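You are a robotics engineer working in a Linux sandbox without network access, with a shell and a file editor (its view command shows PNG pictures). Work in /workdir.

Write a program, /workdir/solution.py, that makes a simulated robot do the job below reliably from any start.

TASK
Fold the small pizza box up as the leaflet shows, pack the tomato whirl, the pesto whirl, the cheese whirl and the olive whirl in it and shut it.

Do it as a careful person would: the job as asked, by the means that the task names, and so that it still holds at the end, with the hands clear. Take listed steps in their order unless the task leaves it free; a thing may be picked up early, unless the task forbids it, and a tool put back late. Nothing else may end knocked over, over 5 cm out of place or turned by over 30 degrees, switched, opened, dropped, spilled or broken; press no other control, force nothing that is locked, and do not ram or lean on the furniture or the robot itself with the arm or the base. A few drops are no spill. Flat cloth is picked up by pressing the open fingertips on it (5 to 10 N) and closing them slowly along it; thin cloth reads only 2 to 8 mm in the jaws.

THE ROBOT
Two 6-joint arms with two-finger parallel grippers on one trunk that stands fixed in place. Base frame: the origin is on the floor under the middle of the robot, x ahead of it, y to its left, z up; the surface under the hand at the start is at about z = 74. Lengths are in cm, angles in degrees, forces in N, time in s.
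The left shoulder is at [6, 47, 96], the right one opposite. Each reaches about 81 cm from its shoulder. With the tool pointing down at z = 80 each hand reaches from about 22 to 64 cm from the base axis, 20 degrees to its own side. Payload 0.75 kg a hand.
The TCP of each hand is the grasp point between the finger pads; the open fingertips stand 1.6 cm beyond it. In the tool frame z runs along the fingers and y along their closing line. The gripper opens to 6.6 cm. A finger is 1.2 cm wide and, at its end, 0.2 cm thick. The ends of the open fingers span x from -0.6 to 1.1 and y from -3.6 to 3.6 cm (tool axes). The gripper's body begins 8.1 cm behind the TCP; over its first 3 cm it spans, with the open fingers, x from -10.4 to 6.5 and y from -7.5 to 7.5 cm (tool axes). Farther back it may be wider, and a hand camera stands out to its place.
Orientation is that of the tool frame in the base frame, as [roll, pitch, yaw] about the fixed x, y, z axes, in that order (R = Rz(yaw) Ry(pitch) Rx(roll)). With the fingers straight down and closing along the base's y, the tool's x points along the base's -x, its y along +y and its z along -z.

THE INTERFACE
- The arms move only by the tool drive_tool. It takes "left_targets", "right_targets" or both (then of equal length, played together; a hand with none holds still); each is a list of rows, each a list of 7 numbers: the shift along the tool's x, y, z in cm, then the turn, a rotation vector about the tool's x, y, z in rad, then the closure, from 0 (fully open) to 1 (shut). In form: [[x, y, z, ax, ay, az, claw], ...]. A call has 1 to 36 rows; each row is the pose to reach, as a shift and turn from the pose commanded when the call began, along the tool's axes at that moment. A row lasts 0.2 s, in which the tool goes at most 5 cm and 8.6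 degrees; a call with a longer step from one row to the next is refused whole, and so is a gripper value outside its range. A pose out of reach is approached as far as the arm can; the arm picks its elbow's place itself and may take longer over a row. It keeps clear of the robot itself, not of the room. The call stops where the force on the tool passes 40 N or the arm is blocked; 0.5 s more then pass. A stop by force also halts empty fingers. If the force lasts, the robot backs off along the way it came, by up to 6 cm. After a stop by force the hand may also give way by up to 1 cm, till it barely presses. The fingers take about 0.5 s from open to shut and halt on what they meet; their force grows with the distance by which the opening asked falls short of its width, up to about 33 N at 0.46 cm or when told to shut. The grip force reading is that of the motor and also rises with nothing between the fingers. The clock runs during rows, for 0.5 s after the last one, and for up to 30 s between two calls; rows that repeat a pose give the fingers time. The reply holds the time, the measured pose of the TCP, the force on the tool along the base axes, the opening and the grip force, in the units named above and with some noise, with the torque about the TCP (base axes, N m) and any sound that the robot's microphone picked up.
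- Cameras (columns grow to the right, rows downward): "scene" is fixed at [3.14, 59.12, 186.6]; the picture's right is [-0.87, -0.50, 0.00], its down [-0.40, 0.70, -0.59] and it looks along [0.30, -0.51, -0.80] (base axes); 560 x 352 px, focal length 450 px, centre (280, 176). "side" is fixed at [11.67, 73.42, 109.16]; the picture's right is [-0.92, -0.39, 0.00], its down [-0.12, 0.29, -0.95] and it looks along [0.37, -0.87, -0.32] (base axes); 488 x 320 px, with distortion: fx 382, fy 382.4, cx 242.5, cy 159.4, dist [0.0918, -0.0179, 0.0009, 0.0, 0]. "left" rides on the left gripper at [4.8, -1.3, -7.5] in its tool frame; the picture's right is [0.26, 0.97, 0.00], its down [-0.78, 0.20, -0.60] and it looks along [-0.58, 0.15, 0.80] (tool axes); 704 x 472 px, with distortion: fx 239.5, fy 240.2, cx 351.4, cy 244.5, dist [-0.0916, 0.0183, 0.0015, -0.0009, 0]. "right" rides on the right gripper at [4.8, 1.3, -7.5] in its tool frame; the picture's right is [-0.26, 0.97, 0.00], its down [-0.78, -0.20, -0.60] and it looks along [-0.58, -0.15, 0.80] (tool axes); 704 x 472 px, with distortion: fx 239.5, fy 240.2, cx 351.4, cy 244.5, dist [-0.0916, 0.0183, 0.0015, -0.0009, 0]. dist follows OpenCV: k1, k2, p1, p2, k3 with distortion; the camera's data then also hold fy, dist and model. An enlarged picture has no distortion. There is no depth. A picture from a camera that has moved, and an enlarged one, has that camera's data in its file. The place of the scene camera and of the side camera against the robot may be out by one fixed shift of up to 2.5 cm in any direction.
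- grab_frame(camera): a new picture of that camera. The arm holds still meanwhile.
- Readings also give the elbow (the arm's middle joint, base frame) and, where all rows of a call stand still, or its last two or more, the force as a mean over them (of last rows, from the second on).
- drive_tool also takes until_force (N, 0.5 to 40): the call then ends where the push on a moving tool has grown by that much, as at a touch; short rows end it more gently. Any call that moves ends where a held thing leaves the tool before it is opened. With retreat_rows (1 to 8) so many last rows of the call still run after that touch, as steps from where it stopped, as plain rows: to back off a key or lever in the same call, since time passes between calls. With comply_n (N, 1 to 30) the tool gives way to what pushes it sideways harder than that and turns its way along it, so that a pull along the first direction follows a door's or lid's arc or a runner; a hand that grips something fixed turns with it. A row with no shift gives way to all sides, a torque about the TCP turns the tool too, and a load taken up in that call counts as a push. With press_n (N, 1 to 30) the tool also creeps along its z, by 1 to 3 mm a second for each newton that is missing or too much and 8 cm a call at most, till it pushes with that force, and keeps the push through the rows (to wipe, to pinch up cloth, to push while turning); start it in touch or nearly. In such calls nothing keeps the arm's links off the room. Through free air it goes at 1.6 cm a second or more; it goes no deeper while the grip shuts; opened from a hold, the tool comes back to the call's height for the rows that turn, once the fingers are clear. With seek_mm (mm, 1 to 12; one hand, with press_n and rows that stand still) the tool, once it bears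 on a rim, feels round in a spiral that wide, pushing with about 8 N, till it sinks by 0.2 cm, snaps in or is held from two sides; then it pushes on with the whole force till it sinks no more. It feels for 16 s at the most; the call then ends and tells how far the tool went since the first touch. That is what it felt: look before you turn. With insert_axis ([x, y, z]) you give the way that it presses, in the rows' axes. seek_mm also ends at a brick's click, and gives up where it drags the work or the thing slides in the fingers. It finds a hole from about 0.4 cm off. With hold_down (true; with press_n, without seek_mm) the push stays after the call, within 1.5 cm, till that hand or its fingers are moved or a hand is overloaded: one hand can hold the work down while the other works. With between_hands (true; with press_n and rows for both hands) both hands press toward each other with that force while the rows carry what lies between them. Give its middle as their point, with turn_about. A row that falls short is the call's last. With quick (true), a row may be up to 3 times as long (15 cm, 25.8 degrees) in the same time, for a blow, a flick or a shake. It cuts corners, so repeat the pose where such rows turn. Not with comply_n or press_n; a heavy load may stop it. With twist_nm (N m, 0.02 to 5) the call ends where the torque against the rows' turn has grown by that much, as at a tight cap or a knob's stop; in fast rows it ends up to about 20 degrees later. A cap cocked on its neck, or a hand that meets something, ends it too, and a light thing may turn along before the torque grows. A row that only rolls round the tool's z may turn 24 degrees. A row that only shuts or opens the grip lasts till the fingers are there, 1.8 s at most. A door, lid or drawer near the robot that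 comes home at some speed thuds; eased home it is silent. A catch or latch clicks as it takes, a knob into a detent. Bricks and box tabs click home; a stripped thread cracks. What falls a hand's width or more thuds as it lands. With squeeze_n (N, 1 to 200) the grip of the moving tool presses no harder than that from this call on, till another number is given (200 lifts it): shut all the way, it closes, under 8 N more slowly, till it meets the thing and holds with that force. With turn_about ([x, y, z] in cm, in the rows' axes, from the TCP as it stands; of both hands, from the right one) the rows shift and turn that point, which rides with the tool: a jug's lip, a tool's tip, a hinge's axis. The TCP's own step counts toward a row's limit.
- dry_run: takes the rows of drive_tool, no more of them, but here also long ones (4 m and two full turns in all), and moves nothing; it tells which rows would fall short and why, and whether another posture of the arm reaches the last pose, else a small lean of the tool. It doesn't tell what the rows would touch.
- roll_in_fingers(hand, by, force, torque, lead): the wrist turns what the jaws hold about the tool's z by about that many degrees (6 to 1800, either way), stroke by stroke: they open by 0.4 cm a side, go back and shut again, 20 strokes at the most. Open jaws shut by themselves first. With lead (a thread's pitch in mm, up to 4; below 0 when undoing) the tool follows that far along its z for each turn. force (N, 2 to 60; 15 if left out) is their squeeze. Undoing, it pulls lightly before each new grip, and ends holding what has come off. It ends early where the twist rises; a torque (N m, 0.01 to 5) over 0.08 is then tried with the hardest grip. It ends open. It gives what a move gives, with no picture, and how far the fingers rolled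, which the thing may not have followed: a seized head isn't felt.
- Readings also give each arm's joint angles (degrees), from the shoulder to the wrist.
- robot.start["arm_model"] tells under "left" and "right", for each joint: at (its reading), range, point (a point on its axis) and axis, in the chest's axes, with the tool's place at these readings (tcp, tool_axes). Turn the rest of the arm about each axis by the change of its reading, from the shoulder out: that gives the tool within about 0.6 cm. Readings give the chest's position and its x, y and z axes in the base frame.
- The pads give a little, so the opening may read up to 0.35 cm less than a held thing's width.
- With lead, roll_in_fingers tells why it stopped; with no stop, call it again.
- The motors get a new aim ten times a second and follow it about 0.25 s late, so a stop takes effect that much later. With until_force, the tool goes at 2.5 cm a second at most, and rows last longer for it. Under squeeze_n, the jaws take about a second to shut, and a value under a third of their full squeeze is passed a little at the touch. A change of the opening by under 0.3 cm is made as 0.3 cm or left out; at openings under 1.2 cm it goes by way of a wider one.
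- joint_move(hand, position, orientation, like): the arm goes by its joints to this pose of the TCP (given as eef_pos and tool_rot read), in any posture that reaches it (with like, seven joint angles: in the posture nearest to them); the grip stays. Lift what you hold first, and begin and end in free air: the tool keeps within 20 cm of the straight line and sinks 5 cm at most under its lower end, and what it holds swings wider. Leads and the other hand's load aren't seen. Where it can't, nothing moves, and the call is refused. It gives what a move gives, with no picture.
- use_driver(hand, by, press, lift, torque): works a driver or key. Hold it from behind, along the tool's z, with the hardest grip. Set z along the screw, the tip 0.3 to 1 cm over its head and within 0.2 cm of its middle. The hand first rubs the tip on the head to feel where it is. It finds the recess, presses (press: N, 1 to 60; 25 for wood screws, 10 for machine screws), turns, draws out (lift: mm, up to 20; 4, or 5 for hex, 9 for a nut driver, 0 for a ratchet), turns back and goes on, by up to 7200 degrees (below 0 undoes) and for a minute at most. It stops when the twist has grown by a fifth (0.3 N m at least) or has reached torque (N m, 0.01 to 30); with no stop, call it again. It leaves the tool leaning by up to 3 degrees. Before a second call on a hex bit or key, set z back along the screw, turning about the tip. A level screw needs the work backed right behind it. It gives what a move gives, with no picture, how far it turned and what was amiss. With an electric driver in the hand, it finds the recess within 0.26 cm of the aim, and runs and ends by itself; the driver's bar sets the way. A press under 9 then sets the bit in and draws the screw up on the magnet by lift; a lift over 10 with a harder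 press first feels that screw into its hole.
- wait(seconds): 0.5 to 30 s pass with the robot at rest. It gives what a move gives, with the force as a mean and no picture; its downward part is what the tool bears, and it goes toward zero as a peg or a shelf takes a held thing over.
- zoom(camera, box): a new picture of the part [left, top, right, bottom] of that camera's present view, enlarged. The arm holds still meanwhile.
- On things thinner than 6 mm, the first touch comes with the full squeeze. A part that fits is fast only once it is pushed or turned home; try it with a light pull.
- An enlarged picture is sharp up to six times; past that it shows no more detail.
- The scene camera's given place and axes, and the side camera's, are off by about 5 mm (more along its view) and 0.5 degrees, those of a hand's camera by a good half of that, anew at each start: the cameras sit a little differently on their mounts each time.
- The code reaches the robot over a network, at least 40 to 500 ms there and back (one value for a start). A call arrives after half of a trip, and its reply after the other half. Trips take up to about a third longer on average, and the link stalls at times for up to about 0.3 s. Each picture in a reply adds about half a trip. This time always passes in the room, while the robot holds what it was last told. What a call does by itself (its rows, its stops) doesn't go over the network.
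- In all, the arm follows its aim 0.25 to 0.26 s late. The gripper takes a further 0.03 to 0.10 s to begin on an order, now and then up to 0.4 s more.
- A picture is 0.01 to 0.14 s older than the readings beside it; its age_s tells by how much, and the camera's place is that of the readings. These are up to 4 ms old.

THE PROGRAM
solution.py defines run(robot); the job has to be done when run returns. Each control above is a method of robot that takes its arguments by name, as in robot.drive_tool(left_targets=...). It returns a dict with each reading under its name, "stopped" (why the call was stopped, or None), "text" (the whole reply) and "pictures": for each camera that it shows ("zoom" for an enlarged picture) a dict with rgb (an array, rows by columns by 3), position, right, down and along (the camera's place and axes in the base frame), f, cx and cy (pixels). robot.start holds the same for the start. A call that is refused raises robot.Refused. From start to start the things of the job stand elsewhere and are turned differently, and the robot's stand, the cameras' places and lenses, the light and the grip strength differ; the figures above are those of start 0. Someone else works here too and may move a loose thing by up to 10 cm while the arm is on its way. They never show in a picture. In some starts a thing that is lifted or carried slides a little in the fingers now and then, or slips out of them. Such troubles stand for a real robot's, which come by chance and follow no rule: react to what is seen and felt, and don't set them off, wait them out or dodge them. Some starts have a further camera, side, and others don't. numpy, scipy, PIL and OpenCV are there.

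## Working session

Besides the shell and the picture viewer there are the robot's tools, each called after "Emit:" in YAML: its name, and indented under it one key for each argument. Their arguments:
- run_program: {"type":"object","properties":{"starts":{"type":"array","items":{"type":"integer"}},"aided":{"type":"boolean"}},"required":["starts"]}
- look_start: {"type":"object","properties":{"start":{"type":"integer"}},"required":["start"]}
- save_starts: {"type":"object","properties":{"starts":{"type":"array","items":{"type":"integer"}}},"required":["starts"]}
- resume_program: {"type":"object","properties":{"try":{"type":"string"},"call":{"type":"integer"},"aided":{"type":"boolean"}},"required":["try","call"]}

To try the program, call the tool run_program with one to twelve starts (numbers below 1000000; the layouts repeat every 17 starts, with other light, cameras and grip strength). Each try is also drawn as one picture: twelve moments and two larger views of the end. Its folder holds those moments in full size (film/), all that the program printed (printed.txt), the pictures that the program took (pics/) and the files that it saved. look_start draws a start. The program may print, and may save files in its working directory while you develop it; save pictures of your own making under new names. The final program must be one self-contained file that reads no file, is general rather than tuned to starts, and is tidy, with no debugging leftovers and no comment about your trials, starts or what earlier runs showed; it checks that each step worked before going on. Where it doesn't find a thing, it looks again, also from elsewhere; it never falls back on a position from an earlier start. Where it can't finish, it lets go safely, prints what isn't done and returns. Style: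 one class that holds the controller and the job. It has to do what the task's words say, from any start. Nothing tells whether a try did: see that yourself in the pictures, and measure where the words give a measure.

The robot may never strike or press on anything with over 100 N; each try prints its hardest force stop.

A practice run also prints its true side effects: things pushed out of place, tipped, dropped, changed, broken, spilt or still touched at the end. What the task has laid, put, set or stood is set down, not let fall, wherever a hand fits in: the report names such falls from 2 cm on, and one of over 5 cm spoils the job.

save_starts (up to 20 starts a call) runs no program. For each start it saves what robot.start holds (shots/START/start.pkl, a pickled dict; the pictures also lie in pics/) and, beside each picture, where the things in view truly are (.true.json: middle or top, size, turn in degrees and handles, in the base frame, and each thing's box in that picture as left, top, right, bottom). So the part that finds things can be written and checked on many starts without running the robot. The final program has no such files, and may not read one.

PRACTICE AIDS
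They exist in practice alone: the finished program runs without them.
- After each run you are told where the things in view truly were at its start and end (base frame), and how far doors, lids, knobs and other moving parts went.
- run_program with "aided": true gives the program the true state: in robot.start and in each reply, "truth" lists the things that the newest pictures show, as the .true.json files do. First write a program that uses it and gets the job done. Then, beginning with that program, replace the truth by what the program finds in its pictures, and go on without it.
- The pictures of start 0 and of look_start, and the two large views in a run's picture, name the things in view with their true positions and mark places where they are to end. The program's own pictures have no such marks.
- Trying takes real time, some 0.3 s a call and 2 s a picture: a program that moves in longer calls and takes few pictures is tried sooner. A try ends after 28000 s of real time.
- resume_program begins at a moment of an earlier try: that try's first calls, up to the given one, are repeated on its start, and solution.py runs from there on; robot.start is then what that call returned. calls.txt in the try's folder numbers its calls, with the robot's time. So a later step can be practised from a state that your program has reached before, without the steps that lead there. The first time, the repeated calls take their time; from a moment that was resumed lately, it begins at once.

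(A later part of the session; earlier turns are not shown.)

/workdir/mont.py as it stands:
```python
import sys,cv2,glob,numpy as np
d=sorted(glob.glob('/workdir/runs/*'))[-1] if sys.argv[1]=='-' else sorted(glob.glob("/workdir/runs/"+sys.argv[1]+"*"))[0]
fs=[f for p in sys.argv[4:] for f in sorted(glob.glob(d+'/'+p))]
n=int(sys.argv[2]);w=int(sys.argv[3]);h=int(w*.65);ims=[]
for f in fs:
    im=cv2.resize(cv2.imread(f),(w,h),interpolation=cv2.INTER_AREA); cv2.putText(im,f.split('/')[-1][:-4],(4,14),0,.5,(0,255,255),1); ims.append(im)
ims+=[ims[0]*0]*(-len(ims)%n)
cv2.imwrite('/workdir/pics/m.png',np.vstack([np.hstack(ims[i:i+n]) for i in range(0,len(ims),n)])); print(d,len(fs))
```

```bash
cd /workdir && sed -n 126,360p p4_job.py; python3 mont.py 107_start247 2 600 v695.jpg v697.jpg v69[89].jpg v70[0-3].jpg
```

```text
    def pinning(self, hand, y, height=CARD, press=0.0, rest=0):
        frame = self.pointing(self.yaw + 90, 30, self.facing(hand))
        return self.goal(self.spot(0, y, height), frame, OPEN, -press * UP, rest=rest)

    def pin(self, hand, y):
        """Hold the blank down on its middle line with the open fingertips."""
        self.hover(hand, lambda: self.pinning(hand, y, 10))
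        self.settle(hand, self.pinning(hand, y, 1.5))
        self.go(hand, self.pinning(hand, y, press=1, rest=2), self.pinning(hand, y, press=12), step=0.5)

    # ------------------------------------------------------------------ sides, wings and flap

    @staticmethod
    def job(hand, panel, at, outer, width=0.0):
        """A hand at work on a panel: the place on its crease, which finger is outside, and the panel's width."""
        return SimpleNamespace(hand=hand, panel=panel, at=at, outer=outer, width=width,
                               lift=0.0, skew=0.0, lean=0.0, press=15)

    def jaws(self, job, inside, roll, width, height=CARD, press=0.0, gap=None, rest=0):
        """The hand astride a crease: one fingertip this far inside it, and rolled about that tip."""
        inward = -self.way(*self.outward[self.index[job.panel]])
        toward = np.degrees(np.arctan2(inward[1], inward[0])) + job.skew
        across = -inward * np.cos(np.radians(roll)) + UP * np.sin(np.radians(roll))
        tip = self.spot(*job.at, height + job.lift + 0.008 * abs(job.lean)) + inside * inward + width / 2 * across
        frame = self.rot(inward, job.lean) @ self.pointing(toward + 90 * job.outer, -roll, toward)
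        finger = -job.outer * width / 2 * (roll > -4.5)
        return self.goal(tip, frame, width if gap is None else gap, -press * UP, finger, rest)

    def feel_table(self, job, inside):
        """Touch the table with the outer fingertip, to learn its height more exactly than the camera tells."""
        job.lift = 0.0
        touch = self.jaws(job, inside, -9, OPEN, 1.03, 9)
        touch.finger = job.outer * OPEN / 2
        self.travel(job.hand, self.jaws(job, inside, -9, OPEN, 1.9), 0.2)
        self.go(job.hand, self.jaws(job, inside, -9, OPEN, 1.6), touch, step=0.5, hold=1)
        tip, frame = self.pose(job.hand)
        height = self.in_box(tip + touch.finger * frame[:, 1])[2]
        job.lift = height if -0.4 < height < 0.8 else 0.0

    def span(self, job, inside, angle, roll):
        """The opening at which the outer finger touches the panel."""
        angle, roll, radius = np.radians(angle), np.radians(roll), np.linspace(0, job.width, 60)
        x = -radius * np.cos(angle) - CARD / 2 * np.sin(angle) - inside
        z = radius * np.sin(angle) - CARD / 2 * (1 + np.cos(angle))
        across, up = z * np.sin(roll) - x * np.cos(roll), x * np.sin(roll) + z * np.cos(roll)
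        return across[up >= 0].max() if (up >= 0).any() else across[-1]

    def prise(self, job, most):
        """Raise a flat or low panel: pinch its edge against a fingertip on its neighbour and roll the hand."""
        hand, press, angle = job.hand, job.press, np.radians(self.angle(job.panel))
        edge, rise = job.width * np.cos(angle), max(job.width * np.sin(angle) - CARD / 2, 0)
        inside, flat = OPEN - edge, rise < 0.8
        if flat:
            self.feel_table(job, inside - 0.7)
            above = self.jaws(job, inside - 0.5, -8, OPEN, 1.8)
            inside, roll, widest = inside + 0.5, 14, OPEN - 1.4
            landing = [self.jaws(job, inside - 1, -8, OPEN, 0.85, rest=1), self.jaws(job, inside, -8, OPEN, 0.85),
                       self.jaws(job, inside, -3.9, OPEN, 0.41, press + 3)]
            tilts = np.r_[np.linspace(-3.9, 1.5, 8), np.linspace(3, roll, 7)]
            pinch = [self.jaws(job, inside - shut / 4, tilt, OPEN - shut / 2, max(CARD, -0.105 * tilt),
                               press + np.interp(tilt, (6, roll), (3, 0)), OPEN - 1.4 * shut)
                     for tilt, shut in zip(tilts, np.interp(tilts, (-4.7, -0.8), (0, 1)))]
        else:
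            above, roll, widest = self.jaws(job, inside - 0.5, 0, OPEN, 1.6), 0, OPEN
            landing = [self.jaws(job, inside - 0.5, 0, OPEN, 0.6), self.jaws(job, inside, 0, OPEN, 0.6),
                       self.jaws(job, inside, 0, OPEN, press=1, rest=1), self.jaws(job, inside, 0, OPEN, press=press)]
            pinch = [self.jaws(job, inside, 0, OPEN, press=press, gap=OPEN - 2, rest=4)]
        self.travel(hand, above, 0.2)
        held = self.move(hand, *landing, step=0.4, turn=2) and self.move(hand, *pinch, squeeze_n=9 + 3 * flat)
        job.press = press if held else max(press - 2, 11)
        width, reached = self.opening(hand), 0
        inside -= (OPEN - width) / 2
        reach = width - edge
        self.arms[hand].gap = min(width - 0.5, widest)
        for rolls in np.linspace(roll, most, 7)[1:].reshape(3, 2):
            if not held or (flat and self.opening(hand) < min(width - 0.45, widest + 0.1)):
                break
            goals = []
            for roll in rolls:
                along = min(rise + reach * np.sin(np.radians(roll)), job.width)
                width = np.sqrt(job.width ** 2 - along ** 2) + reach * np.cos(np.radians(roll))
                goals.append(self.jaws(job, inside, roll, width, press=press, gap=min(width - 0.5, widest)))
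            reached = roll + np.degrees(np.arcsin(along / job.width))
            held = self.move(hand, *goals, turn=3, carrying=True, squeeze_n=9)
        self.let_go(job, inside, roll)
        return reached

    def bend(self, job, target, most):
        """Fold a steep panel over: one fingertip holds its neighbour down while the other closes on it."""
        hand, angle = job.hand, self.angle(job.panel)
        inside = min(OPEN - job.width * np.cos(np.radians(angle)) - 0.6, job.width + 0.3)
        self.travel(hand, self.jaws(job, inside, 0, OPEN, 1.5), 0.2)
        self.go(hand, self.jaws(job, inside, 0, OPEN, press=1, rest=2), self.jaws(job, inside, 0, OPEN, press=12),
                step=0.5)
        for angles in np.linspace(angle, target, 16).reshape(4, 4):
            rolls = np.clip(0.8 * (angles - max(angle, 65)), 0, most)
            goals = [self.jaws(job, inside, roll, self.span(job, inside, bent, roll), press=press)
                     for bent, roll, press in zip(angles, rolls, np.interp(angles, (80, 130), (12, 18)))]
            if not self.move(hand, *goals, turn=4, squeeze_n=200):
                break
        self.let_go(job, inside, rolls[-1])

    def let_go(self, job, inside, roll):
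        """Open the jaws about the inner fingertip, so that the panel springs back freely, and lift the hand."""
        self.arms[job.hand].gap = self.opening(job.hand)
        for press in (10, 2, 0):
            if self.move(job.hand, self.jaws(job, inside, 0.6 * roll, OPEN, press=press),
                         self.jaws(job, inside, 0.3 * roll, OPEN, press=0.4 * press),
                         self.jaws(job, inside, 0.1 * roll, OPEN, 0.8), self.jaws(job, inside, 0, OPEN, 7),
                         step=1.5, turn=4, squeeze_n=200):
                return
        raise RuntimeError(f"the {job.hand} hand is caught")

    def fold_poses(self, *jobs):
        return [self.jaws(job, inside, roll, OPEN, press=roll > 0) for job in jobs
                for inside, roll in ((OPEN - job.width - 1, -9), (OPEN - job.width, 44), (job.width, 20))]

    def fold(self, job, home, rest, target, most):
        """Crease a panel that lies beside a flat one, in stages, till it stays at about the angle of rest."""
        bends = 0
        for tries in range(18):
            guess = self.angle(job.panel)
            self.arrange(home, **{job.hand: self.fold_poses(job)})
            touched = tries or guess > 5
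            if touched:
                self.expect(job.panel, guess, 15)
            self.hover(job.hand, lambda: self.jaws(job, np.interp(guess, (35, 70), (1.5, 6)), 0, OPEN, 9))
            if touched and self.angle(job.panel) < 21:
                self.expect(job.panel, 9, 7)
                self.hover(job.hand, lambda: self.jaws(job, 9, 0, OPEN, 9))
            angle = self.angle(job.panel)
            if angle >= rest + 5 - 5 * min(bends, 3):
                return
            if angle > 12:
                job.skew = job.lean = 0.0
            elif tries and angle < 5:
                job.skew, job.lean = self.random.uniform(-1, 1, 2) * SKEW
            if angle < 50:
                reached = self.prise(job, 41 if angle < 12 else 32 if angle < 22 else 46 if angle < 35 else most)
            else:
                reached = min(target, 135) if angle < 58 else target
                self.bend(job, reached, most)
                bends += reached == target
            self.expect(job.panel, (max(0.6 * reached - 8, angle) + angle) / 2, 15)
            self.disturb()
        raise RuntimeError(f"the {job.panel} doesn't stay up")

    def fold_sides(self):
        jobs = [self.job("left", f"{side} side", (8.15 * sign, -2), -sign, 5.1) for side, sign in SIDES.items()]
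        self.arrange((40, 17), left=self.fold_poses(*jobs))
        here = np.array([[*self.state[PLACE][:2], self.yaw]])
        for job in sorted(jobs, key=lambda job: -min(self.slack(here, {"left": self.fold_poses(job)})[0], 1)):
            self.fold(job, (40, 17), 73, 146, 40)

    def fold_wings(self):
        for side, sign in SIDES.items():
            self.fold(self.job("right", f"{side} wing", (7.7 * sign, 24), sign, 4.3), (38, 14), 86, 172, 30)

    def fold_flap(self):
        self.fold(self.job("right", "flap", (0, 30.05), -1, 4.3), (38, 14), 40, 125, 30)

    # ------------------------------------------------------------------ the ears

    def fork(self, side, end, flip, angle, gap, lift=0.0, wall=86):
        """The jaws round an ear from above, with the ear and its side wall at these angles."""
        name, y = f"{side} {end} ear", 12.6 if end == "back" else -12.6
        point = self.placed(name, (SIDES[side] * 10.6, y), {name: angle, f"{side} side": wall})[0]
        across = flip * self.placed(name, (0, 0), {name: angle, f"{side} side": 90})[1][:, 2]
        return self.goal(point + lift * UP, np.c_[np.cross(UP, across), across, -UP], gap)

    def fold_ear(self, side, end, target):
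        """Take an ear between the left hand's fingers and turn it well past square."""
        name, rest = f"{side} {end} ear", 0.6 * (target - 12)
        flip = min((1, -1), key=lambda flip: self.strain(
            "left", [self.fork(side, end, flip, angle, 0) for angle in (0, 50, 100, 150)]))
        fork = partial(self.fork, side, end, flip)
        self.expect(name, self.angle(name), 7)
        for _ in range(4):
            self.hover("left", lambda: fork(self.angle(name), OPEN, 8))
            first, wall = self.angle(name), self.angle(f"{side} side")
            if first > 72:
                return
            self.settle("left", fork(first, 4, 4.5, wall))
            self.go("left", fork(first, 4, 0, wall), fork(first, 0.6), step=1, hold=3)
            self.go("left", *[fork(angle, 0.6) for angle in np.linspace(first, target, 18)], hold=2)
            self.go("left", *[fork(angle, 0.6) for angle in np.linspace(target, rest, 8)],
                    fork(rest, 2.5), self.goal(rest=2), fork(rest, 2.5, 8))
            self.expect(name, rest - 6, 15)
            self.disturb(0.3, 1, 3)
        raise RuntimeError(f"the {name} doesn't stay in")

    def fold_ears(self, end):
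        forks = [self.fork(side, end, 1, angle, 0) for side in SIDES for angle in (0, 70, 150)]
        self.arrange((38, 17), left=forks, right=[self.pinning("right", 24, press=1)])
        self.pin("right", 24)
        for side in SIDES:
            self.fold_ear(side, end, 152 if end == "front" else 156)
        self.lift("right")

    def round_corner(self, side, angle, flip, height=3.2):
        """One fingertip outside the side wall and the other behind its back ear, with the ear at this angle."""
        sign, sine, cosine = SIDES[side], np.sin(np.radians(angle)), np.cos(np.radians(angle))
        room = np.interp(angle, (60, 80, 105, 170), (1.1, 1.0, 0.25, 0.15))
        anvil = self.spot(sign * (8.15 + room), np.interp(angle, (60, 150), (6.6, 4.2)), height)
        pusher = self.spot(sign * (8.15 - 4.1 * sine + room * cosine), 8.33 + 4.1 * cosine + room * sine, height)
        across = flip * self.unit(pusher - anvil)
        return self.goal((anvil + pusher) / 2, np.c_[np.cross(UP, across), across, -UP],
                         min(np.linalg.norm(pusher - anvil), OPEN))

    def square_ear(self, side):
        """Squeeze a back ear flat against its side wall, so that it stays square."""
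        name = f"{side} back ear"
        for pinches in range(4):
            self.arrange((38, 18), left=[self.round_corner(side, angle, 1) for angle in (65, 170)])
            flip = min((1, -1), key=lambda flip: self.strain(
                "left", [self.round_corner(side, angle, flip) for angle in (65, 170)]))
            self.hover("left", lambda: self.round_corner(side, 62, flip, 12))
            if pinches and self.angle(name) > 90 - 4 * pinches:
                return
            first = np.clip(self.angle(name) - 15, 55, 70)
            self.settle("left", self.round_corner(side, first, flip, 6.5))
            self.go("left", self.round_corner(side, first, flip), step=1)
            goals = [self.round_corner(side, angle, flip) for angle in np.linspace(first, 178, 16)]
            self.move("left", *goals, hold=2)
            self.go("left", *goals[::-2], goals[0], self.round_corner(side, first, flip, 12))
            self.expect(name, 90, 8)
            self.disturb(2, 4)
        raise RuntimeError(f"the {name} doesn't stay square")

    def square_ears(self):
        for side in SIDES:
            self.square_ear(side)

    # ------------------------------------------------------------------ the front wall

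/workdir/runs/107_start247 2
```

```bash
cd /workdir && cat build.sh; sh build.sh; cp job.py solution.py; awk 'length>120' solution.py; python3 -m pyflakes solution.py 2>&1 | head; python3 - <<'E'
import re,ast
s=open('/workdir/solution.py').read(); ast.parse(s)
print(len(s.splitlines()),'lines')
for n in re.findall(r'def (\w+)',s):
    if len(re.findall(r'\b'+n+r'\b',s))<2: print('unused',n)
for n in re.findall(r'^([A-Z_, ]+) =',s,re.M):
    for k in n.split(', '):
        if len(re.findall(r'\b'+k+r'\b',s))<2: print('unused',k)
print([l for l in s.splitlines() if re.search(r'open\(|truth|pickle|import ',l)])
E
mkdir -p old/p108 && cp p?_*.py old/p108/ && cp job.py old/sol_108.py
```

```text
cd /workdir; cat p0_head.py p1_arm.py p2_box.py p3_see.py p4_job.py p5_pack.py p9_tail.py > job.py
python3.13: No module named pyflakes
1788 lines
unused __init__
['import re', 'from contextlib import suppress', 'from functools import partial', 'from types import SimpleNamespace', 'import cv2', 'import numpy as np', 'from scipy.spatial import ConvexHull', 'from scipy.spatial.transform import Rotation']
```

Emit:
run_program:
  starts: [252,253,254,255,256,257,258,259,260,261,262,263]

```text
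start 252: the program ran to its end; ended at 1431 s after 674 calls; force stops 1, the hardest at 40 N; side effects: none; picture: runs/108_start252/film.png
truly, at the start (base frame, cm): small pizza box middle [33.1, 11.2, 74.1], turned 161.0 degrees; tomato whirl middle [28.0, -39.0, 75.5], turned -93.0 degrees; small pizza box inside top [33.1, 11.1, 74.3], turned 161.0 degrees; pesto whirl middle [27.6, -47.5, 75.5], turned -23.0 degrees; cheese whirl middle [36.6, -39.4, 75.5], turned 47.0 degrees; olive whirl middle [36.2, -48.0, 75.5], turned 117.0 degrees; small pizza box back wall middle [29.5, 0.6, 74.1], turned to -0.0 degrees (shut 90.0, open 0.0); small pizza box lid middle [26.0, -9.5, 74.1], turned to 0.0 degrees (shut 90.0, open 0.0); small pizza box left back ear middle [39.6, -2.8, 74.1], turned to 0.0 degrees (shut 90.0, open 0.0); small pizza box left lid wing middle [35.0, -12.9, 74.1], turned to 0.0 degrees (shut 90.0, open 0.0); small pizza box right back ear middle [19.4, 4.2, 74.1], turned to 0.0 degrees (shut 90.0, open 0.0); small pizza box right lid wing middle [16.7, -6.6, 74.1], turned to 0.0 degrees (shut 90.0, open 0.0); small pizza box lid flap middle [22.7, -19.2, 74.1], turned to 0.0 degrees (shut 90.0, open 0.0); small pizza box left side middle [43.3, 7.8, 74.1], turned to -0.0 degrees (shut 90.0, open 0.0); small pizza box right side middle [23.0, 14.7, 74.1], turned to -0.0 degrees (shut 90.0, open 0.0); small baking tray middle [32.1, -43.5, 74.5], turned -93.0 degrees
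truly, at the end (base frame, cm): small pizza box middle [35.0, 6.4, 74.1], turned 180.0 degrees; tomato whirl middle [33.0, 4.2, 75.4], turned -99.0 degrees; small pizza box inside top [35.0, 6.2, 74.3], turned 180.0 degrees; pesto whirl middle [39.6, 4.0, 75.4], turned -21.0 degrees; cheese whirl middle [33.2, 10.3, 75.4], turned 49.0 degrees; olive whirl middle [39.4, 10.3, 75.4], turned 119.0 degrees; small pizza box wall top middle [35.0, 14.7, 79.3], turned to 85.8 degrees (shut 90.0, open 0.0); small pizza box front wall middle [35.0, 15.1, 76.7], turned to 89.5 degrees (shut 90.0, open 0.0); small baking tray middle [32.1, -43.5, 74.5], turned -93.0 degrees; small pizza box inner wall middle [35.0, 14.4, 76.8], turned to 93.4 degrees (shut 90.0, open 0.0); small pizza box right front ear middle [29.8, 14.7, 76.7], turned to 89.6 degrees (shut 90.0, open 0.0); small pizza box left front ear middle [40.2, 14.7, 76.7], turned to 89.6 degrees (shut 90.0, open 0.0); small pizza box lid flap middle [35.0, 13.9, 76.5], turned to 85.6 degrees (shut 90.0, open 0.0); small pizza box back wall middle [35.0, -2.4, 76.7], turned to 87.9 degrees (shut 90.0, open 0.0); small pizza box right back ear middle [29.7, -1.8, 76.7], turned to 91.9 degrees (shut 90.0, open 0.0); small pizza box lid middle [35.0, 5.7, 78.9], turned to 94.2 degrees (shut 90.0, open 0.0)
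truly, parts that move: small pizza box back wall turns from 90 (shut) to 0 (open) degrees: -0 at the start, -0.6 to 90.6 on the way, 87.9 at the end; small pizza box lid turns from 90 (shut) to 0 (open) degrees: 0 at the start, -0.2 to 94.2 on the way, 94.2 at the end; small pizza box left back ear turns from 90 (shut) to 0 (open) degrees: 0 at the start, -16.3 to 172 on the way, 92.2 at the end; small pizza box left lid wing turns from 90 (shut) to 0 (open) degrees: 0 at the start, 0 to 172 on the way, 94.5 at the end; small pizza box right back ear turns from 90 (shut) to 0 (open) degrees: 0 at the start, -7.5 to 172 on the way, 91.9 at the end; small pizza box right lid wing turns from 90 (shut) to 0 (open) degrees: 0 at the start, 0 to 166.8 on the way, 88.6 at the end; small pizza box lid flap turns from 90 (shut) to 0 (open) degrees: 0 at the start, 0 to 123.3 on the way, 85.6 at the end; small pizza box left side turns from 90 (shut) to 0 (open) degrees: -0 at the start, -0 to 144.8 on the way, 89.7 at the end
The box is packed and shut.

start 253: the program ran to its end; ended at 1554 s after 728 calls; force stops 3, the hardest at 40 N; side effects: none; picture: runs/108_start253/film.png
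truly, at the start (base frame, cm): small pizza box middle [31.0, 19.3, 74.1], turned -108.0 degrees; tomato whirl middle [56.8, -17.4, 75.5], turned -50.0 degrees; small pizza box inside top [31.1, 19.2, 74.3], turned -108.0 degrees; pesto whirl middle [62.4, -23.9, 75.5], turned 20.0 degrees; cheese whirl middle [63.4, -11.8, 75.5], turned 90.0 degrees; olive whirl middle [68.9, -18.4, 75.5], turned 160.0 degrees; small pizza box right side middle [27.7, 9.1, 74.1], turned to -0.0 degrees (shut 90.0, open 0.0); small pizza box back wall middle [41.7, 15.8, 74.1], turned to -0.0 degrees (shut 90.0, open 0.0); small pizza box right back ear middle [38.3, 5.7, 74.1], turned to 0.0 degrees (shut 90.0, open 0.0); small pizza box front wall middle [20.3, 22.7, 74.1], turned to -0.0 degrees (shut 90.0, open 0.0); small pizza box right front ear middle [17.0, 12.6, 74.1], turned to -0.0 degrees (shut 90.0, open 0.0); small pizza box left side middle [34.3, 29.5, 74.1], turned to -0.0 degrees (shut 90.0, open 0.0); small pizza box left back ear middle [44.9, 26.0, 74.1], turned to 0.0 degrees (shut 90.0, open 0.0); small pizza box wall top middle [17.5, 23.6, 74.1], turned to -0.0 degrees (shut 90.0, open 0.0); small pizza box lid middle [51.9, 12.6, 74.1], turned to 0.0 degrees (shut 90.0, open 0.0); small pizza box right lid wing middle [49.2, 3.2, 74.1], turned to 0.0 degrees (shut 90.0, open 0.0)
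truly, at the end (base frame, cm): small pizza box middle [35.7, 6.3, 74.1], turned 180.0 degrees; tomato whirl middle [33.5, 3.9, 75.4], turned -64.0 degrees; small pizza box inside top [35.7, 6.1, 74.3], turned 180.0 degrees; pesto whirl middle [40.1, 3.8, 75.4], turned 13.0 degrees; cheese whirl middle [33.6, 10.0, 75.4], turned 89.0 degrees; olive whirl middle [39.9, 10.3, 75.4], turned 167.0 degrees; small pizza box wall top middle [35.8, 14.7, 79.3], turned to 84.0 degrees (shut 90.0, open 0.0); small pizza box front wall middle [35.8, 15.0, 76.7], turned to 89.5 degrees (shut 90.0, open 0.0); small pizza box right front ear middle [30.5, 14.7, 76.7], turned to 89.6 degrees (shut 90.0, open 0.0); small pizza box inner wall middle [35.8, 14.3, 76.8], turned to 95.2 degrees (shut 90.0, open 0.0); small pizza box lid flap middle [35.8, 13.9, 76.6], turned to 86.4 degrees (shut 90.0, open 0.0); small pizza box left front ear middle [41.0, 14.6, 76.7], turned to 89.6 degrees (shut 90.0, open 0.0); small pizza box back wall middle [35.7, -2.4, 76.7], turned to 88.5 degrees (shut 90.0, open 0.0); small pizza box right back ear middle [30.4, -1.8, 76.7], turned to 93.5 degrees (shut 90.0, open 0.0); small pizza box lid middle [35.7, 5.7, 79.0], turned to 93.5 degrees (shut 90.0, open 0.0); small pizza box left back ear middle [41.0, -2.0, 76.7], turned to 90.2 degrees (shut 90.0, open 0.0)
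truly, parts that move: small pizza box right side turns from 90 (shut) to 0 (open) degrees: -0 at the start, -0 to 138.8 on the way, 89.7 at the end; small pizza box back wall turns from 90 (shut) to 0 (open) degrees: -0 at the start, -1.8 to 90.6 on the way, 88.5 at the end; small pizza box right back ear turns from 90 (shut) to 0 (open) degrees: 0 at the start, -7.6 to 172 on the way, 93.5 at the end; small pizza box front wall turns from 90 (shut) to 0 (open) degrees: -0 at the start, -0.1 to 90.9 on the way, 89.5 at the end; small pizza box right front ear turns from 90 (shut) to 0 (open) degrees: -0 at the start, -7.6 to 148.8 on the way, 89.6 at the end; small pizza box left side turns from 90 (shut) to 0 (open) degrees: -0 at the start, -0 to 137.8 on the way, 89.5 at the end; small pizza box left back ear turns from 90 (shut) to 0 (open) degrees: 0 at the start, -5.9 to 172 on the way, 90.2 at the end; small pizza box wall top turns from 90 (shut) to 0 (open) degrees: -0 at the start, -0.1 to 97.4 on the way, 84 at the end
The box is packed and shut.

start 254: the program ran to its end; ended at 1556 s after 860 calls; force stops 2, the hardest at 40 N; side effects: none; picture: runs/108_start254/film.png
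truly, at the start (base frame, cm): small pizza box middle [35.6, 9.7, 74.1], turned 173.0 degrees; tomato whirl middle [31.8, -39.0, 75.5], turned -69.0 degrees; small pizza box inside top [35.6, 9.5, 74.3], turned 173.0 degrees; pesto whirl middle [34.8, -47.0, 75.5], turned 1.0 degrees; cheese whirl middle [39.8, -35.9, 75.5], turned 71.0 degrees; olive whirl middle [42.9, -44.0, 75.5], turned 141.0 degrees; small pizza box back wall middle [34.2, -1.5, 74.1], turned to -0.0 degrees (shut 90.0, open 0.0); small pizza box right back ear middle [23.6, -0.1, 74.1], turned to 0.0 degrees (shut 90.0, open 0.0); small pizza box lid middle [32.8, -12.1, 74.1], turned to 0.0 degrees (shut 90.0, open 0.0); small pizza box right lid wing middle [23.2, -11.2, 74.1], turned to 0.0 degrees (shut 90.0, open 0.0); small pizza box right side middle [24.9, 11.0, 74.1], turned to -0.0 degrees (shut 90.0, open 0.0); small pizza box left back ear middle [44.8, -2.8, 74.1], turned to 0.0 degrees (shut 90.0, open 0.0); small pizza box left lid wing middle [42.4, -13.6, 74.1], turned to 0.0 degrees (shut 90.0, open 0.0); small pizza box lid flap middle [31.6, -22.2, 74.1], turned to 0.0 degrees (shut 90.0, open 0.0); small pizza box left side middle [46.2, 8.3, 74.1], turned to -0.0 degrees (shut 90.0, open 0.0); small baking tray middle [37.3, -41.5, 74.5], turned -69.0 degrees
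truly, at the end (base frame, cm): small pizza box middle [34.7, 6.2, 74.1], turned 180.0 degrees; tomato whirl middle [32.5, 3.8, 75.4], turned -72.0 degrees; small pizza box inside top [34.7, 6.0, 74.3], turned 180.0 degrees; pesto whirl middle [38.9, 3.7, 75.4], turned -1.0 degrees; cheese whirl middle [33.0, 10.1, 75.4], turned 64.0 degrees; olive whirl middle [39.6, 10.2, 75.4], turned 134.0 degrees; small pizza box wall top middle [34.7, 14.5, 79.3], turned to 83.9 degrees (shut 90.0, open 0.0); small baking tray middle [37.3, -41.5, 74.5], turned -69.0 degrees; small pizza box front wall middle [34.7, 14.9, 76.7], turned to 89.5 degrees (shut 90.0, open 0.0); small pizza box inner wall middle [34.7, 14.1, 76.8], turned to 95.3 degrees (shut 90.0, open 0.0); small pizza box right front ear middle [29.5, 14.5, 76.7], turned to 89.6 degrees (shut 90.0, open 0.0); small pizza box left front ear middle [39.9, 14.5, 76.7], turned to 89.6 degrees (shut 90.0, open 0.0); small pizza box lid flap middle [34.7, 13.7, 76.5], turned to 85.7 degrees (shut 90.0, open 0.0); small pizza box back wall middle [34.6, -2.6, 76.7], turned to 88.2 degrees (shut 90.0, open 0.0); small pizza box right back ear middle [29.3, -2.2, 76.7], turned to 89.5 degrees (shut 90.0, open 0.0); small pizza box left back ear middle [40.0, -2.2, 76.7], turned to 89.5 degrees (shut 90.0, open 0.0)
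truly, parts that move: small pizza box back wall turns from 90 (shut) to 0 (open) degrees: -0 at the start, -0.4 to 90.6 on the way, 88.2 at the end; small pizza box right back ear turns from 90 (shut) to 0 (open) degrees: 0 at the start, -8.5 to 172 on the way, 89.5 at the end; small pizza box lid turns from 90 (shut) to 0 (open) degrees: 0 at the start, -0.1 to 94.1 on the way, 94.1 at the end; small pizza box right lid wing turns from 90 (shut) to 0 (open) degrees: 0 at the start, 0 to 172 on the way, 89.1 at the end; small pizza box right side turns from 90 (shut) to 0 (open) degrees: -0 at the start, -0 to 139.2 on the way, 89.6 at the end; small pizza box left back ear turns from 90 (shut) to 0 (open) degrees: 0 at the start, -18.4 to 172 on the way, 89.5 at the end; small pizza box left lid wing turns from 90 (shut) to 0 (open) degrees: 0 at the start, 0 to 172 on the way, 90.2 at the end; small pizza box lid flap turns from 90 (shut) to 0 (open) degrees: 0 at the start, 0 to 113 on the way, 85.7 at the end
The box is packed and shut.

start 255: the program ran to its end; ended at 1361 s after 764 calls; force stops 2, the hardest at 40 N; side effects: none; picture: runs/108_start255/film.png
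truly, at the start (base frame, cm): small pizza box middle [33.2, 11.5, 74.1], turned -151.0 degrees; tomato whirl middle [46.4, -33.0, 75.5], turned -70.0 degrees; small pizza box inside top [33.3, 11.3, 74.3], turned -151.0 degrees; pesto whirl middle [49.4, -41.1, 75.5], turned 0.0 degrees; cheese whirl middle [54.5, -30.1, 75.5], turned 70.0 degrees; olive whirl middle [57.4, -38.1, 75.5], turned 140.0 degrees; small pizza box back wall middle [38.7, 1.7, 74.1], turned to -0.0 degrees (shut 90.0, open 0.0); small pizza box right back ear middle [29.3, -3.5, 74.1], turned to 0.0 degrees (shut 90.0, open 0.0); small pizza box right side middle [23.8, 6.3, 74.1], turned to -0.0 degrees (shut 90.0, open 0.0); small pizza box lid middle [43.9, -7.6, 74.1], turned to 0.0 degrees (shut 90.0, open 0.0); small pizza box left back ear middle [48.0, 7.0, 74.1], turned to 0.0 degrees (shut 90.0, open 0.0); small pizza box right lid wing middle [35.6, -12.7, 74.1], turned to 0.0 degrees (shut 90.0, open 0.0); small pizza box left side middle [42.5, 16.7, 74.1], turned to -0.0 degrees (shut 90.0, open 0.0); small pizza box left lid wing middle [52.5, -3.2, 74.1], turned to 0.0 degrees (shut 90.0, open 0.0); small pizza box front wall middle [27.7, 21.3, 74.1], turned to -0.0 degrees (shut 90.0, open 0.0); small pizza box right front ear middle [18.3, 16.1, 74.1], turned to -0.0 degrees (shut 90.0, open 0.0)
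truly, at the end (base frame, cm): small pizza box middle [34.7, 6.8, 74.1], turned -180.0 degrees; tomato whirl middle [32.6, 4.2, 75.4], turned -74.0 degrees; small pizza box inside top [34.7, 6.6, 74.3], turned -180.0 degrees; pesto whirl middle [39.0, 4.5, 75.4], turned 7.0 degrees; cheese whirl middle [33.0, 10.5, 75.4], turned 68.0 degrees; olive whirl middle [39.0, 10.8, 75.4], turned 147.0 degrees; small pizza box wall top middle [34.7, 15.2, 79.3], turned to 85.0 degrees (shut 90.0, open 0.0); small pizza box front wall middle [34.7, 15.5, 76.7], turned to 89.5 degrees (shut 90.0, open 0.0); small pizza box inner wall middle [34.7, 14.8, 76.8], turned to 94.2 degrees (shut 90.0, open 0.0); small pizza box left front ear middle [39.9, 15.2, 76.7], turned to 89.6 degrees (shut 90.0, open 0.0); small pizza box lid flap middle [34.7, 14.4, 76.5], turned to 86.4 degrees (shut 90.0, open 0.0); small baking tray middle [52.0, -35.6, 74.5], turned -70.0 degrees; small pizza box back wall middle [34.7, -1.9, 76.7], turned to 88.6 degrees (shut 90.0, open 0.0); small pizza box right back ear middle [29.4, -1.5, 76.7], turned to 90.1 degrees (shut 90.0, open 0.0); small pizza box lid middle [34.7, 6.2, 78.9], turned to 93.5 degrees (shut 90.0, open 0.0); small pizza box left back ear middle [40.1, -1.5, 76.7], turned to 90.1 degrees (shut 90.0, open 0.0)
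truly, parts that move: small pizza box back wall turns from 90 (shut) to 0 (open) degrees: -0 at the start, -0.9 to 90.6 on the way, 88.6 at the end; small pizza box right back ear turns from 90 (shut) to 0 (open) degrees: 0 at the start, -8.6 to 172 on the way, 90.1 at the end; small pizza box right side turns from 90 (shut) to 0 (open) degrees: -0 at the start, -0 to 139.1 on the way, 89.6 at the end; small pizza box lid turns from 90 (shut) to 0 (open) degrees: 0 at the start, -0.5 to 93.5 on the way, 93.5 at the end; small pizza box left back ear turns from 90 (shut) to 0 (open) degrees: 0 at the start, -3.7 to 172 on the way, 90.1 at the end; small pizza box right lid wing turns from 90 (shut) to 0 (open) degrees: 0 at the start, 0 to 168.2 on the way, 88 at the end; small pizza box left side turns from 90 (shut) to 0 (open) degrees: -0 at the start, -0 to 136.6 on the way, 89.6 at the end; small pizza box left lid wing turns from 90 (shut) to 0 (open) degrees: 0 at the start, 0 to 172 on the way, 93.6 at the end
The box is packed and shut.

start 256: the program ran to its end; ended at 1877 s after 1111 calls; force stops 1, the hardest at 40 N; side effects: none; picture: runs/108_start256/film.png
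truly, at the start (base frame, cm): small pizza box middle [41.1, 13.0, 74.1], turned 175.0 degrees; tomato whirl middle [48.4, -27.9, 75.5], turned -99.0 degrees; small pizza box inside top [41.0, 12.9, 74.3], turned 175.0 degrees; pesto whirl middle [47.1, -36.4, 75.5], turned -29.0 degrees; cheese whirl middle [56.9, -29.2, 75.5], turned 41.0 degrees; olive whirl middle [55.6, -37.7, 75.5], turned 111.0 degrees; small pizza box right back ear middle [29.5, 2.7, 74.1], turned to 0.0 degrees (shut 90.0, open 0.0); small pizza box right lid wing middle [29.6, -8.4, 74.1], turned to 0.0 degrees (shut 90.0, open 0.0); small pizza box back wall middle [40.2, 1.9, 74.1], turned to -0.0 degrees (shut 90.0, open 0.0); small pizza box lid middle [39.3, -8.8, 74.1], turned to 0.0 degrees (shut 90.0, open 0.0); small pizza box right side middle [30.4, 13.9, 74.1], turned to -0.0 degrees (shut 90.0, open 0.0); small pizza box lid flap middle [38.5, -19.0, 74.1], turned to 0.0 degrees (shut 90.0, open 0.0); small pizza box left back ear middle [50.8, 1.1, 74.1], turned to 0.0 degrees (shut 90.0, open 0.0); small pizza box left lid wing middle [49.0, -9.9, 74.1], turned to 0.0 degrees (shut 90.0, open 0.0); small pizza box right front ear middle [31.3, 25.1, 74.1], turned to -0.0 degrees (shut 90.0, open 0.0); small pizza box left side middle [51.7, 12.2, 74.1], turned to -0.0 degrees (shut 90.0, open 0.0)
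truly, at the end (base frame, cm): small pizza box middle [36.2, 7.2, 74.1], turned 179.0 degrees; tomato whirl middle [33.8, 4.9, 75.4], turned -87.0 degrees; small pizza box inside top [36.2, 7.0, 74.3], turned 179.0 degrees; pesto whirl middle [40.5, 4.7, 75.4], turned -31.0 degrees; cheese whirl middle [34.8, 10.5, 75.4], turned 36.0 degrees; olive whirl middle [40.7, 11.0, 75.4], turned 116.0 degrees; small pizza box wall top middle [36.3, 15.5, 79.3], turned to 85.3 degrees (shut 90.0, open 0.0); small pizza box front wall middle [36.3, 15.9, 76.7], turned to 89.5 degrees (shut 90.0, open 0.0); small pizza box right front ear middle [31.1, 15.6, 76.7], turned to 89.6 degrees (shut 90.0, open 0.0); small pizza box inner wall middle [36.3, 15.1, 76.8], turned to 93.9 degrees (shut 90.0, open 0.0); small pizza box lid flap middle [36.3, 14.7, 76.5], turned to 86.0 degrees (shut 90.0, open 0.0); small pizza box left front ear middle [41.6, 15.4, 76.7], turned to 89.6 degrees (shut 90.0, open 0.0); small baking tray middle [52.1, -32.9, 74.5], turned -99.0 degrees; small pizza box lid middle [36.1, 6.5, 78.9], turned to 93.9 degrees (shut 90.0, open 0.0); small pizza box back wall middle [36.0, -1.6, 76.7], turned to 88.4 degrees (shut 90.0, open 0.0); small pizza box right side middle [28.0, 7.3, 76.7], turned to 89.6 degrees (shut 90.0, open 0.0)
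truly, parts that move: small pizza box right back ear turns from 90 (shut) to 0 (open) degrees: 0 at the start, -14.9 to 172 on the way, 90.7 at the end; small pizza box right lid wing turns from 90 (shut) to 0 (open) degrees: 0 at the start, 0 to 172 on the way, 89.4 at the end; small pizza box back wall turns from 90 (shut) to 0 (open) degrees: -0 at the start, -0.9 to 90.6 on the way, 88.4 at the end; small pizza box lid turns from 90 (shut) to 0 (open) degrees: 0 at the start, -0.1 to 93.9 on the way, 93.9 at the end; small pizza box right side turns from 90 (shut) to 0 (open) degrees: -0 at the start, -0 to 144.3 on the way, 89.6 at the end; small pizza box lid flap turns from 90 (shut) to 0 (open) degrees: 0 at the start, 0 to 123 on the way, 86 at the end; small pizza box left back ear turns from 90 (shut) to 0 (open) degrees: 0 at the start, -6 to 172 on the way, 90.7 at the end; small pizza box left lid wing turns from 90 (shut) to 0 (open) degrees: 0 at the start, 0 to 172 on the way, 91.9 at the end
Trying to fold up the sides: the left side doesn't stay up.
The box is packed and shut.

start 257: the program ran to its end; ended at 1624 s after 758 calls; force stops 1, the hardest at 40 N; side effects: none; picture: runs/108_start257/film.png
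truly, at the start (base frame, cm): small pizza box middle [53.0, 21.6, 74.1], turned 158.0 degrees; tomato whirl middle [44.3, -30.4, 75.5], turned -121.0 degrees; small pizza box inside top [52.9, 21.5, 74.3], turned 158.0 degrees; pesto whirl middle [39.8, -37.8, 75.5], turned -51.0 degrees; cheese whirl middle [51.6, -34.8, 75.5], turned 19.0 degrees; olive whirl middle [47.2, -42.2, 75.5], turned 89.0 degrees; small pizza box right lid wing middle [35.5, 4.8, 74.1], turned to 0.0 degrees (shut 90.0, open 0.0); small pizza box lid middle [44.6, 1.4, 74.1], turned to 0.0 degrees (shut 90.0, open 0.0); small pizza box right back ear middle [38.8, 15.4, 74.1], turned to 0.0 degrees (shut 90.0, open 0.0); small pizza box lid flap middle [40.7, -8.1, 74.1], turned to 0.0 degrees (shut 90.0, open 0.0); small pizza box back wall middle [48.7, 11.3, 74.1], turned to -0.0 degrees (shut 90.0, open 0.0); small pizza box left lid wing middle [53.4, -2.6, 74.1], turned to 0.0 degrees (shut 90.0, open 0.0); small pizza box right side middle [43.1, 25.7, 74.1], turned to -0.0 degrees (shut 90.0, open 0.0); small pizza box left back ear middle [58.6, 7.2, 74.1], turned to 0.0 degrees (shut 90.0, open 0.0); small baking tray middle [45.7, -36.3, 74.5], turned -121.0 degrees; small pizza box left side middle [62.9, 17.5, 74.1], turned to -0.0 degrees (shut 90.0, open 0.0)
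truly, at the end (base frame, cm): small pizza box middle [38.7, 9.3, 74.1], turned -179.0 degrees; tomato whirl middle [36.5, 7.0, 75.4], turned -80.0 degrees; small pizza box inside top [38.7, 9.1, 74.3], turned -179.0 degrees; pesto whirl middle [43.5, 6.8, 75.4], turned -54.0 degrees; cheese whirl middle [36.9, 12.7, 75.4], turned 18.0 degrees; olive whirl middle [43.4, 13.8, 75.4], turned 85.0 degrees; small pizza box wall top middle [38.6, 17.6, 79.3], turned to 86.0 degrees (shut 90.0, open 0.0); small pizza box right front ear middle [33.3, 17.6, 76.7], turned to 89.6 degrees (shut 90.0, open 0.0); small pizza box front wall middle [38.6, 18.0, 76.7], turned to 89.5 degrees (shut 90.0, open 0.0); small pizza box inner wall middle [38.6, 17.2, 76.8], turned to 93.2 degrees (shut 90.0, open 0.0); small pizza box lid flap middle [38.6, 16.8, 76.5], turned to 85.1 degrees (shut 90.0, open 0.0); small pizza box left front ear middle [43.8, 17.7, 76.7], turned to 89.6 degrees (shut 90.0, open 0.0); small baking tray middle [45.7, -36.3, 74.5], turned -121.0 degrees; small pizza box lid middle [38.7, 8.6, 78.9], turned to 94.6 degrees (shut 90.0, open 0.0); small pizza box right side middle [30.5, 9.2, 76.7], turned to 89.6 degrees (shut 90.0, open 0.0); small pizza box right lid wing middle [30.9, 8.7, 76.9], turned to 88.0 degrees (shut 90.0, open 0.0)
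truly, parts that move: small pizza box right lid wing turns from 90 (shut) to 0 (open) degrees: 0 at the start, 0 to 166 on the way, 88 at the end; small pizza box lid turns from 90 (shut) to 0 (open) degrees: 0 at the start, -1.1 to 94.6 on the way, 94.6 at the end; small pizza box right back ear turns from 90 (shut) to 0 (open) degrees: 0 at the start, -6.8 to 172 on the way, 89.7 at the end; small pizza box lid flap turns from 90 (shut) to 0 (open) degrees: 0 at the start, 0 to 108.5 on the way, 85.1 at the end; small pizza box back wall turns from 90 (shut) to 0 (open) degrees: -0 at the start, -0.5 to 90.5 on the way, 87.7 at the end; small pizza box left lid wing turns from 90 (shut) to 0 (open) degrees: 0 at the start, 0 to 172 on the way, 90.4 at the end; small pizza box right side turns from 90 (shut) to 0 (open) degrees: -0 at the start, -0 to 138 on the way, 89.6 at the end; small pizza box left back ear turns from 90 (shut) to 0 (open) degrees: 0 at the start, -15.2 to 172 on the way, 89.7 at the end
The box is packed and shut.

start 258: the program ran to its end; ended at 1454 s after 788 calls; force stops 1, the hardest at 40 N; side effects: none; picture: runs/108_start258/film.png
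truly, at the start (base frame, cm): small pizza box middle [38.6, 13.1, 74.1], turned -157.0 degrees; tomato whirl middle [44.8, -29.1, 75.5], turned -89.0 degrees; small pizza box inside top [38.6, 12.9, 74.3], turned -157.0 degrees; pesto whirl middle [44.9, -37.7, 75.5], turned -19.0 degrees; cheese whirl middle [53.4, -29.0, 75.5], turned 51.0 degrees; olive whirl middle [53.5, -37.6, 75.5], turned 121.0 degrees; small baking tray middle [49.2, -33.4, 74.5], turned -89.0 degrees; small pizza box right back ear middle [33.0, -1.4, 74.1], turned to 0.0 degrees (shut 90.0, open 0.0); small pizza box right side middle [28.7, 8.9, 74.1], turned to 0.0 degrees (shut 90.0, open 0.0); small pizza box back wall middle [42.9, 2.7, 74.1], turned to -0.0 degrees (shut 90.0, open 0.0); small pizza box right lid wing middle [38.2, -11.2, 74.1], turned to 0.0 degrees (shut 90.0, open 0.0); small pizza box right front ear middle [24.3, 19.3, 74.1], turned to -0.0 degrees (shut 90.0, open 0.0); small pizza box lid middle [47.0, -7.1, 74.1], turned to 0.0 degrees (shut 90.0, open 0.0); small pizza box lid flap middle [51.0, -16.6, 74.1], turned to 0.0 degrees (shut 90.0, open 0.0); small pizza box front wall middle [34.2, 23.4, 74.1], turned to -0.0 degrees (shut 90.0, open 0.0); small pizza box left back ear middle [52.7, 6.9, 74.1], turned to 0.0 degrees (shut 90.0, open 0.0)
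truly, at the end (base frame, cm): small pizza box middle [32.7, 8.1, 74.1], turned 180.0 degrees; tomato whirl middle [30.5, 5.6, 75.4], turned -84.0 degrees; small pizza box inside top [32.7, 7.9, 74.3], turned 180.0 degrees; pesto whirl middle [37.0, 5.3, 75.4], turned -21.0 degrees; cheese whirl middle [30.9, 11.3, 75.4], turned 47.0 degrees; olive whirl middle [36.7, 11.9, 75.4], turned 125.0 degrees; small pizza box wall top middle [32.7, 16.4, 79.3], turned to 85.3 degrees (shut 90.0, open 0.0); small pizza box front wall middle [32.7, 16.8, 76.7], turned to 89.5 degrees (shut 90.0, open 0.0); small pizza box inner wall middle [32.7, 16.1, 76.8], turned to 93.8 degrees (shut 90.0, open 0.0); small pizza box left front ear middle [37.9, 16.4, 76.7], turned to 89.6 degrees (shut 90.0, open 0.0); small pizza box lid flap middle [32.7, 15.6, 76.5], turned to 86.0 degrees (shut 90.0, open 0.0); small pizza box right front ear middle [27.5, 16.5, 76.7], turned to 89.6 degrees (shut 90.0, open 0.0); small baking tray middle [49.2, -33.4, 74.5], turned -89.0 degrees; small pizza box lid middle [32.7, 7.4, 78.9], turned to 93.9 degrees (shut 90.0, open 0.0); small pizza box back wall middle [32.6, -0.7, 76.7], turned to 88.2 degrees (shut 90.0, open 0.0); small pizza box left side middle [40.8, 8.0, 76.7], turned to 89.6 degrees (shut 90.0, open 0.0)
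truly, parts that move: small pizza box right back ear turns from 90 (shut) to 0 (open) degrees: 0 at the start, -8.5 to 172 on the way, 91.9 at the end; small pizza box right side turns from 90 (shut) to 0 (open) degrees: 0 at the start, 0 to 139.1 on the way, 89.7 at the end; small pizza box back wall turns from 90 (shut) to 0 (open) degrees: -0 at the start, -0.6 to 90.6 on the way, 88.2 at the end; small pizza box right lid wing turns from 90 (shut) to 0 (open) degrees: 0 at the start, 0 to 170.7 on the way, 88.8 at the end; small pizza box right front ear turns from 90 (shut) to 0 (open) degrees: -0 at the start, -8.5 to 150.7 on the way, 89.6 at the end; small pizza box lid turns from 90 (shut) to 0 (open) degrees: 0 at the start, -1 to 93.9 on the way, 93.9 at the end; small pizza box lid flap turns from 90 (shut) to 0 (open) degrees: 0 at the start, 0 to 119.9 on the way, 86 at the end; small pizza box front wall turns from 90 (shut) to 0 (open) degrees: -0 at the start, -0.1 to 90.8 on the way, 89.5 at the end
The box is packed and shut.

start 259: the program ran to its end; ended at 1702 s after 836 calls; force stops 1, the hardest at 40 N; side effects: none; picture: runs/108_start259/film.png
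truly, at the start (base frame, cm): small pizza box middle [46.3, 12.1, 74.1], turned -178.0 degrees; tomato whirl middle [33.9, -38.1, 75.5], turned -92.0 degrees; small pizza box inside top [46.3, 12.0, 74.3], turned -178.0 degrees; pesto whirl middle [33.6, -46.7, 75.5], turned -22.0 degrees; cheese whirl middle [42.5, -38.4, 75.5], turned 48.0 degrees; olive whirl middle [42.2, -47.0, 75.5], turned 118.0 degrees; small pizza box right back ear middle [35.9, 0.6, 74.1], turned to 0.0 degrees (shut 90.0, open 0.0); small pizza box right lid wing middle [37.3, -10.4, 74.1], turned to 0.0 degrees (shut 90.0, open 0.0); small baking tray middle [38.1, -42.5, 74.5], turned -92.0 degrees; small pizza box right side middle [35.6, 11.8, 74.1], turned to -0.0 degrees (shut 90.0, open 0.0); small pizza box back wall middle [46.6, 0.9, 74.1], turned to -0.0 degrees (shut 90.0, open 0.0); small pizza box lid middle [47.0, -9.8, 74.1], turned to 0.0 degrees (shut 90.0, open 0.0); small pizza box lid flap middle [47.3, -20.0, 74.1], turned to 0.0 degrees (shut 90.0, open 0.0); small pizza box right front ear middle [35.2, 23.0, 74.1], turned to -0.0 degrees (shut 90.0, open 0.0); small pizza box left lid wing middle [56.6, -9.8, 74.1], turned to 0.0 degrees (shut 90.0, open 0.0); small pizza box left back ear middle [57.3, 1.3, 74.1], turned to 0.0 degrees (shut 90.0, open 0.0)
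truly, at the end (base frame, cm): small pizza box middle [34.3, 5.9, 74.1], turned -179.0 degrees; tomato whirl middle [32.3, 3.5, 75.4], turned -94.0 degrees; small pizza box inside top [34.3, 5.7, 74.3], turned -179.0 degrees; pesto whirl middle [38.4, 3.4, 75.4], turned -22.0 degrees; cheese whirl middle [32.3, 9.6, 75.4], turned 51.0 degrees; olive whirl middle [38.7, 9.7, 75.4], turned 118.0 degrees; small pizza box wall top middle [34.2, 14.2, 79.3], turned to 84.6 degrees (shut 90.0, open 0.0); small pizza box front wall middle [34.2, 14.6, 76.7], turned to 89.5 degrees (shut 90.0, open 0.0); small baking tray middle [38.1, -42.5, 74.5], turned -92.0 degrees; small pizza box inner wall middle [34.2, 13.9, 76.8], turned to 94.5 degrees (shut 90.0, open 0.0); small pizza box right front ear middle [29.0, 14.2, 76.7], turned to 89.6 degrees (shut 90.0, open 0.0); small pizza box left front ear middle [39.4, 14.3, 76.7], turned to 89.6 degrees (shut 90.0, open 0.0); small pizza box lid flap middle [34.2, 13.4, 76.5], turned to 85.6 degrees (shut 90.0, open 0.0); small pizza box back wall middle [34.4, -2.9, 76.7], turned to 88.0 degrees (shut 90.0, open 0.0); small pizza box right back ear middle [29.0, -2.3, 76.7], turned to 92.7 degrees (shut 90.0, open 0.0); small pizza box left back ear middle [39.7, -2.2, 76.7], turned to 93.0 degrees (shut 90.0, open 0.0)
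truly, parts that move: small pizza box right back ear turns from 90 (shut) to 0 (open) degrees: 0 at the start, -6.3 to 172 on the way, 92.7 at the end; small pizza box right lid wing turns from 90 (shut) to 0 (open) degrees: 0 at the start, 0 to 170.9 on the way, 90.2 at the end; small pizza box right side turns from 90 (shut) to 0 (open) degrees: -0 at the start, -0 to 137.4 on the way, 89.7 at the end; small pizza box back wall turns from 90 (shut) to 0 (open) degrees: -0 at the start, -0.6 to 90.6 on the way, 88 at the end; small pizza box lid turns from 90 (shut) to 0 (open) degrees: 0 at the start, -1 to 94.3 on the way, 94.3 at the end; small pizza box lid flap turns from 90 (shut) to 0 (open) degrees: 0 at the start, 0 to 121.2 on the way, 85.6 at the end; small pizza box right front ear turns from 90 (shut) to 0 (open) degrees: -0 at the start, -6.3 to 145.9 on the way, 89.6 at the end; small pizza box left lid wing turns from 90 (shut) to 0 (open) degrees: 0 at the start, 0 to 172 on the way, 94.1 at the end
The box is packed and shut.

start 260: the program ran to its end; ended at 1366 s after 725 calls; force stops 2, the hardest at 40 N; side effects: none; picture: runs/108_start260/film.png
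truly, at the start (base frame, cm): small pizza box middle [44.0, 12.7, 74.1], turned 172.0 degrees; tomato whirl middle [37.1, -33.6, 75.5], turned -115.0 degrees; small pizza box inside top [44.0, 12.5, 74.3], turned 172.0 degrees; pesto whirl middle [33.4, -41.4, 75.5], turned -45.0 degrees; cheese whirl middle [44.9, -37.2, 75.5], turned 25.0 degrees; olive whirl middle [41.2, -45.0, 75.5], turned 95.0 degrees; small pizza box right back ear middle [31.9, 3.1, 74.1], turned to 0.0 degrees (shut 90.0, open 0.0); small pizza box right lid wing middle [31.3, -8.0, 74.1], turned to 0.0 degrees (shut 90.0, open 0.0); small pizza box back wall middle [42.4, 1.6, 74.1], turned to -0.0 degrees (shut 90.0, open 0.0); small pizza box lid middle [40.9, -9.0, 74.1], turned to 0.0 degrees (shut 90.0, open 0.0); small pizza box right side middle [33.4, 14.2, 74.1], turned to -0.0 degrees (shut 90.0, open 0.0); small baking tray middle [39.2, -39.3, 74.5], turned -115.0 degrees; small pizza box lid flap middle [39.4, -19.2, 74.1], turned to 0.0 degrees (shut 90.0, open 0.0); small pizza box left lid wing middle [50.4, -10.7, 74.1], turned to 0.0 degrees (shut 90.0, open 0.0); small pizza box left back ear middle [53.0, 0.1, 74.1], turned to 0.0 degrees (shut 90.0, open 0.0); small pizza box right front ear middle [35.1, 25.3, 74.1], turned to -0.0 degrees (shut 90.0, open 0.0)
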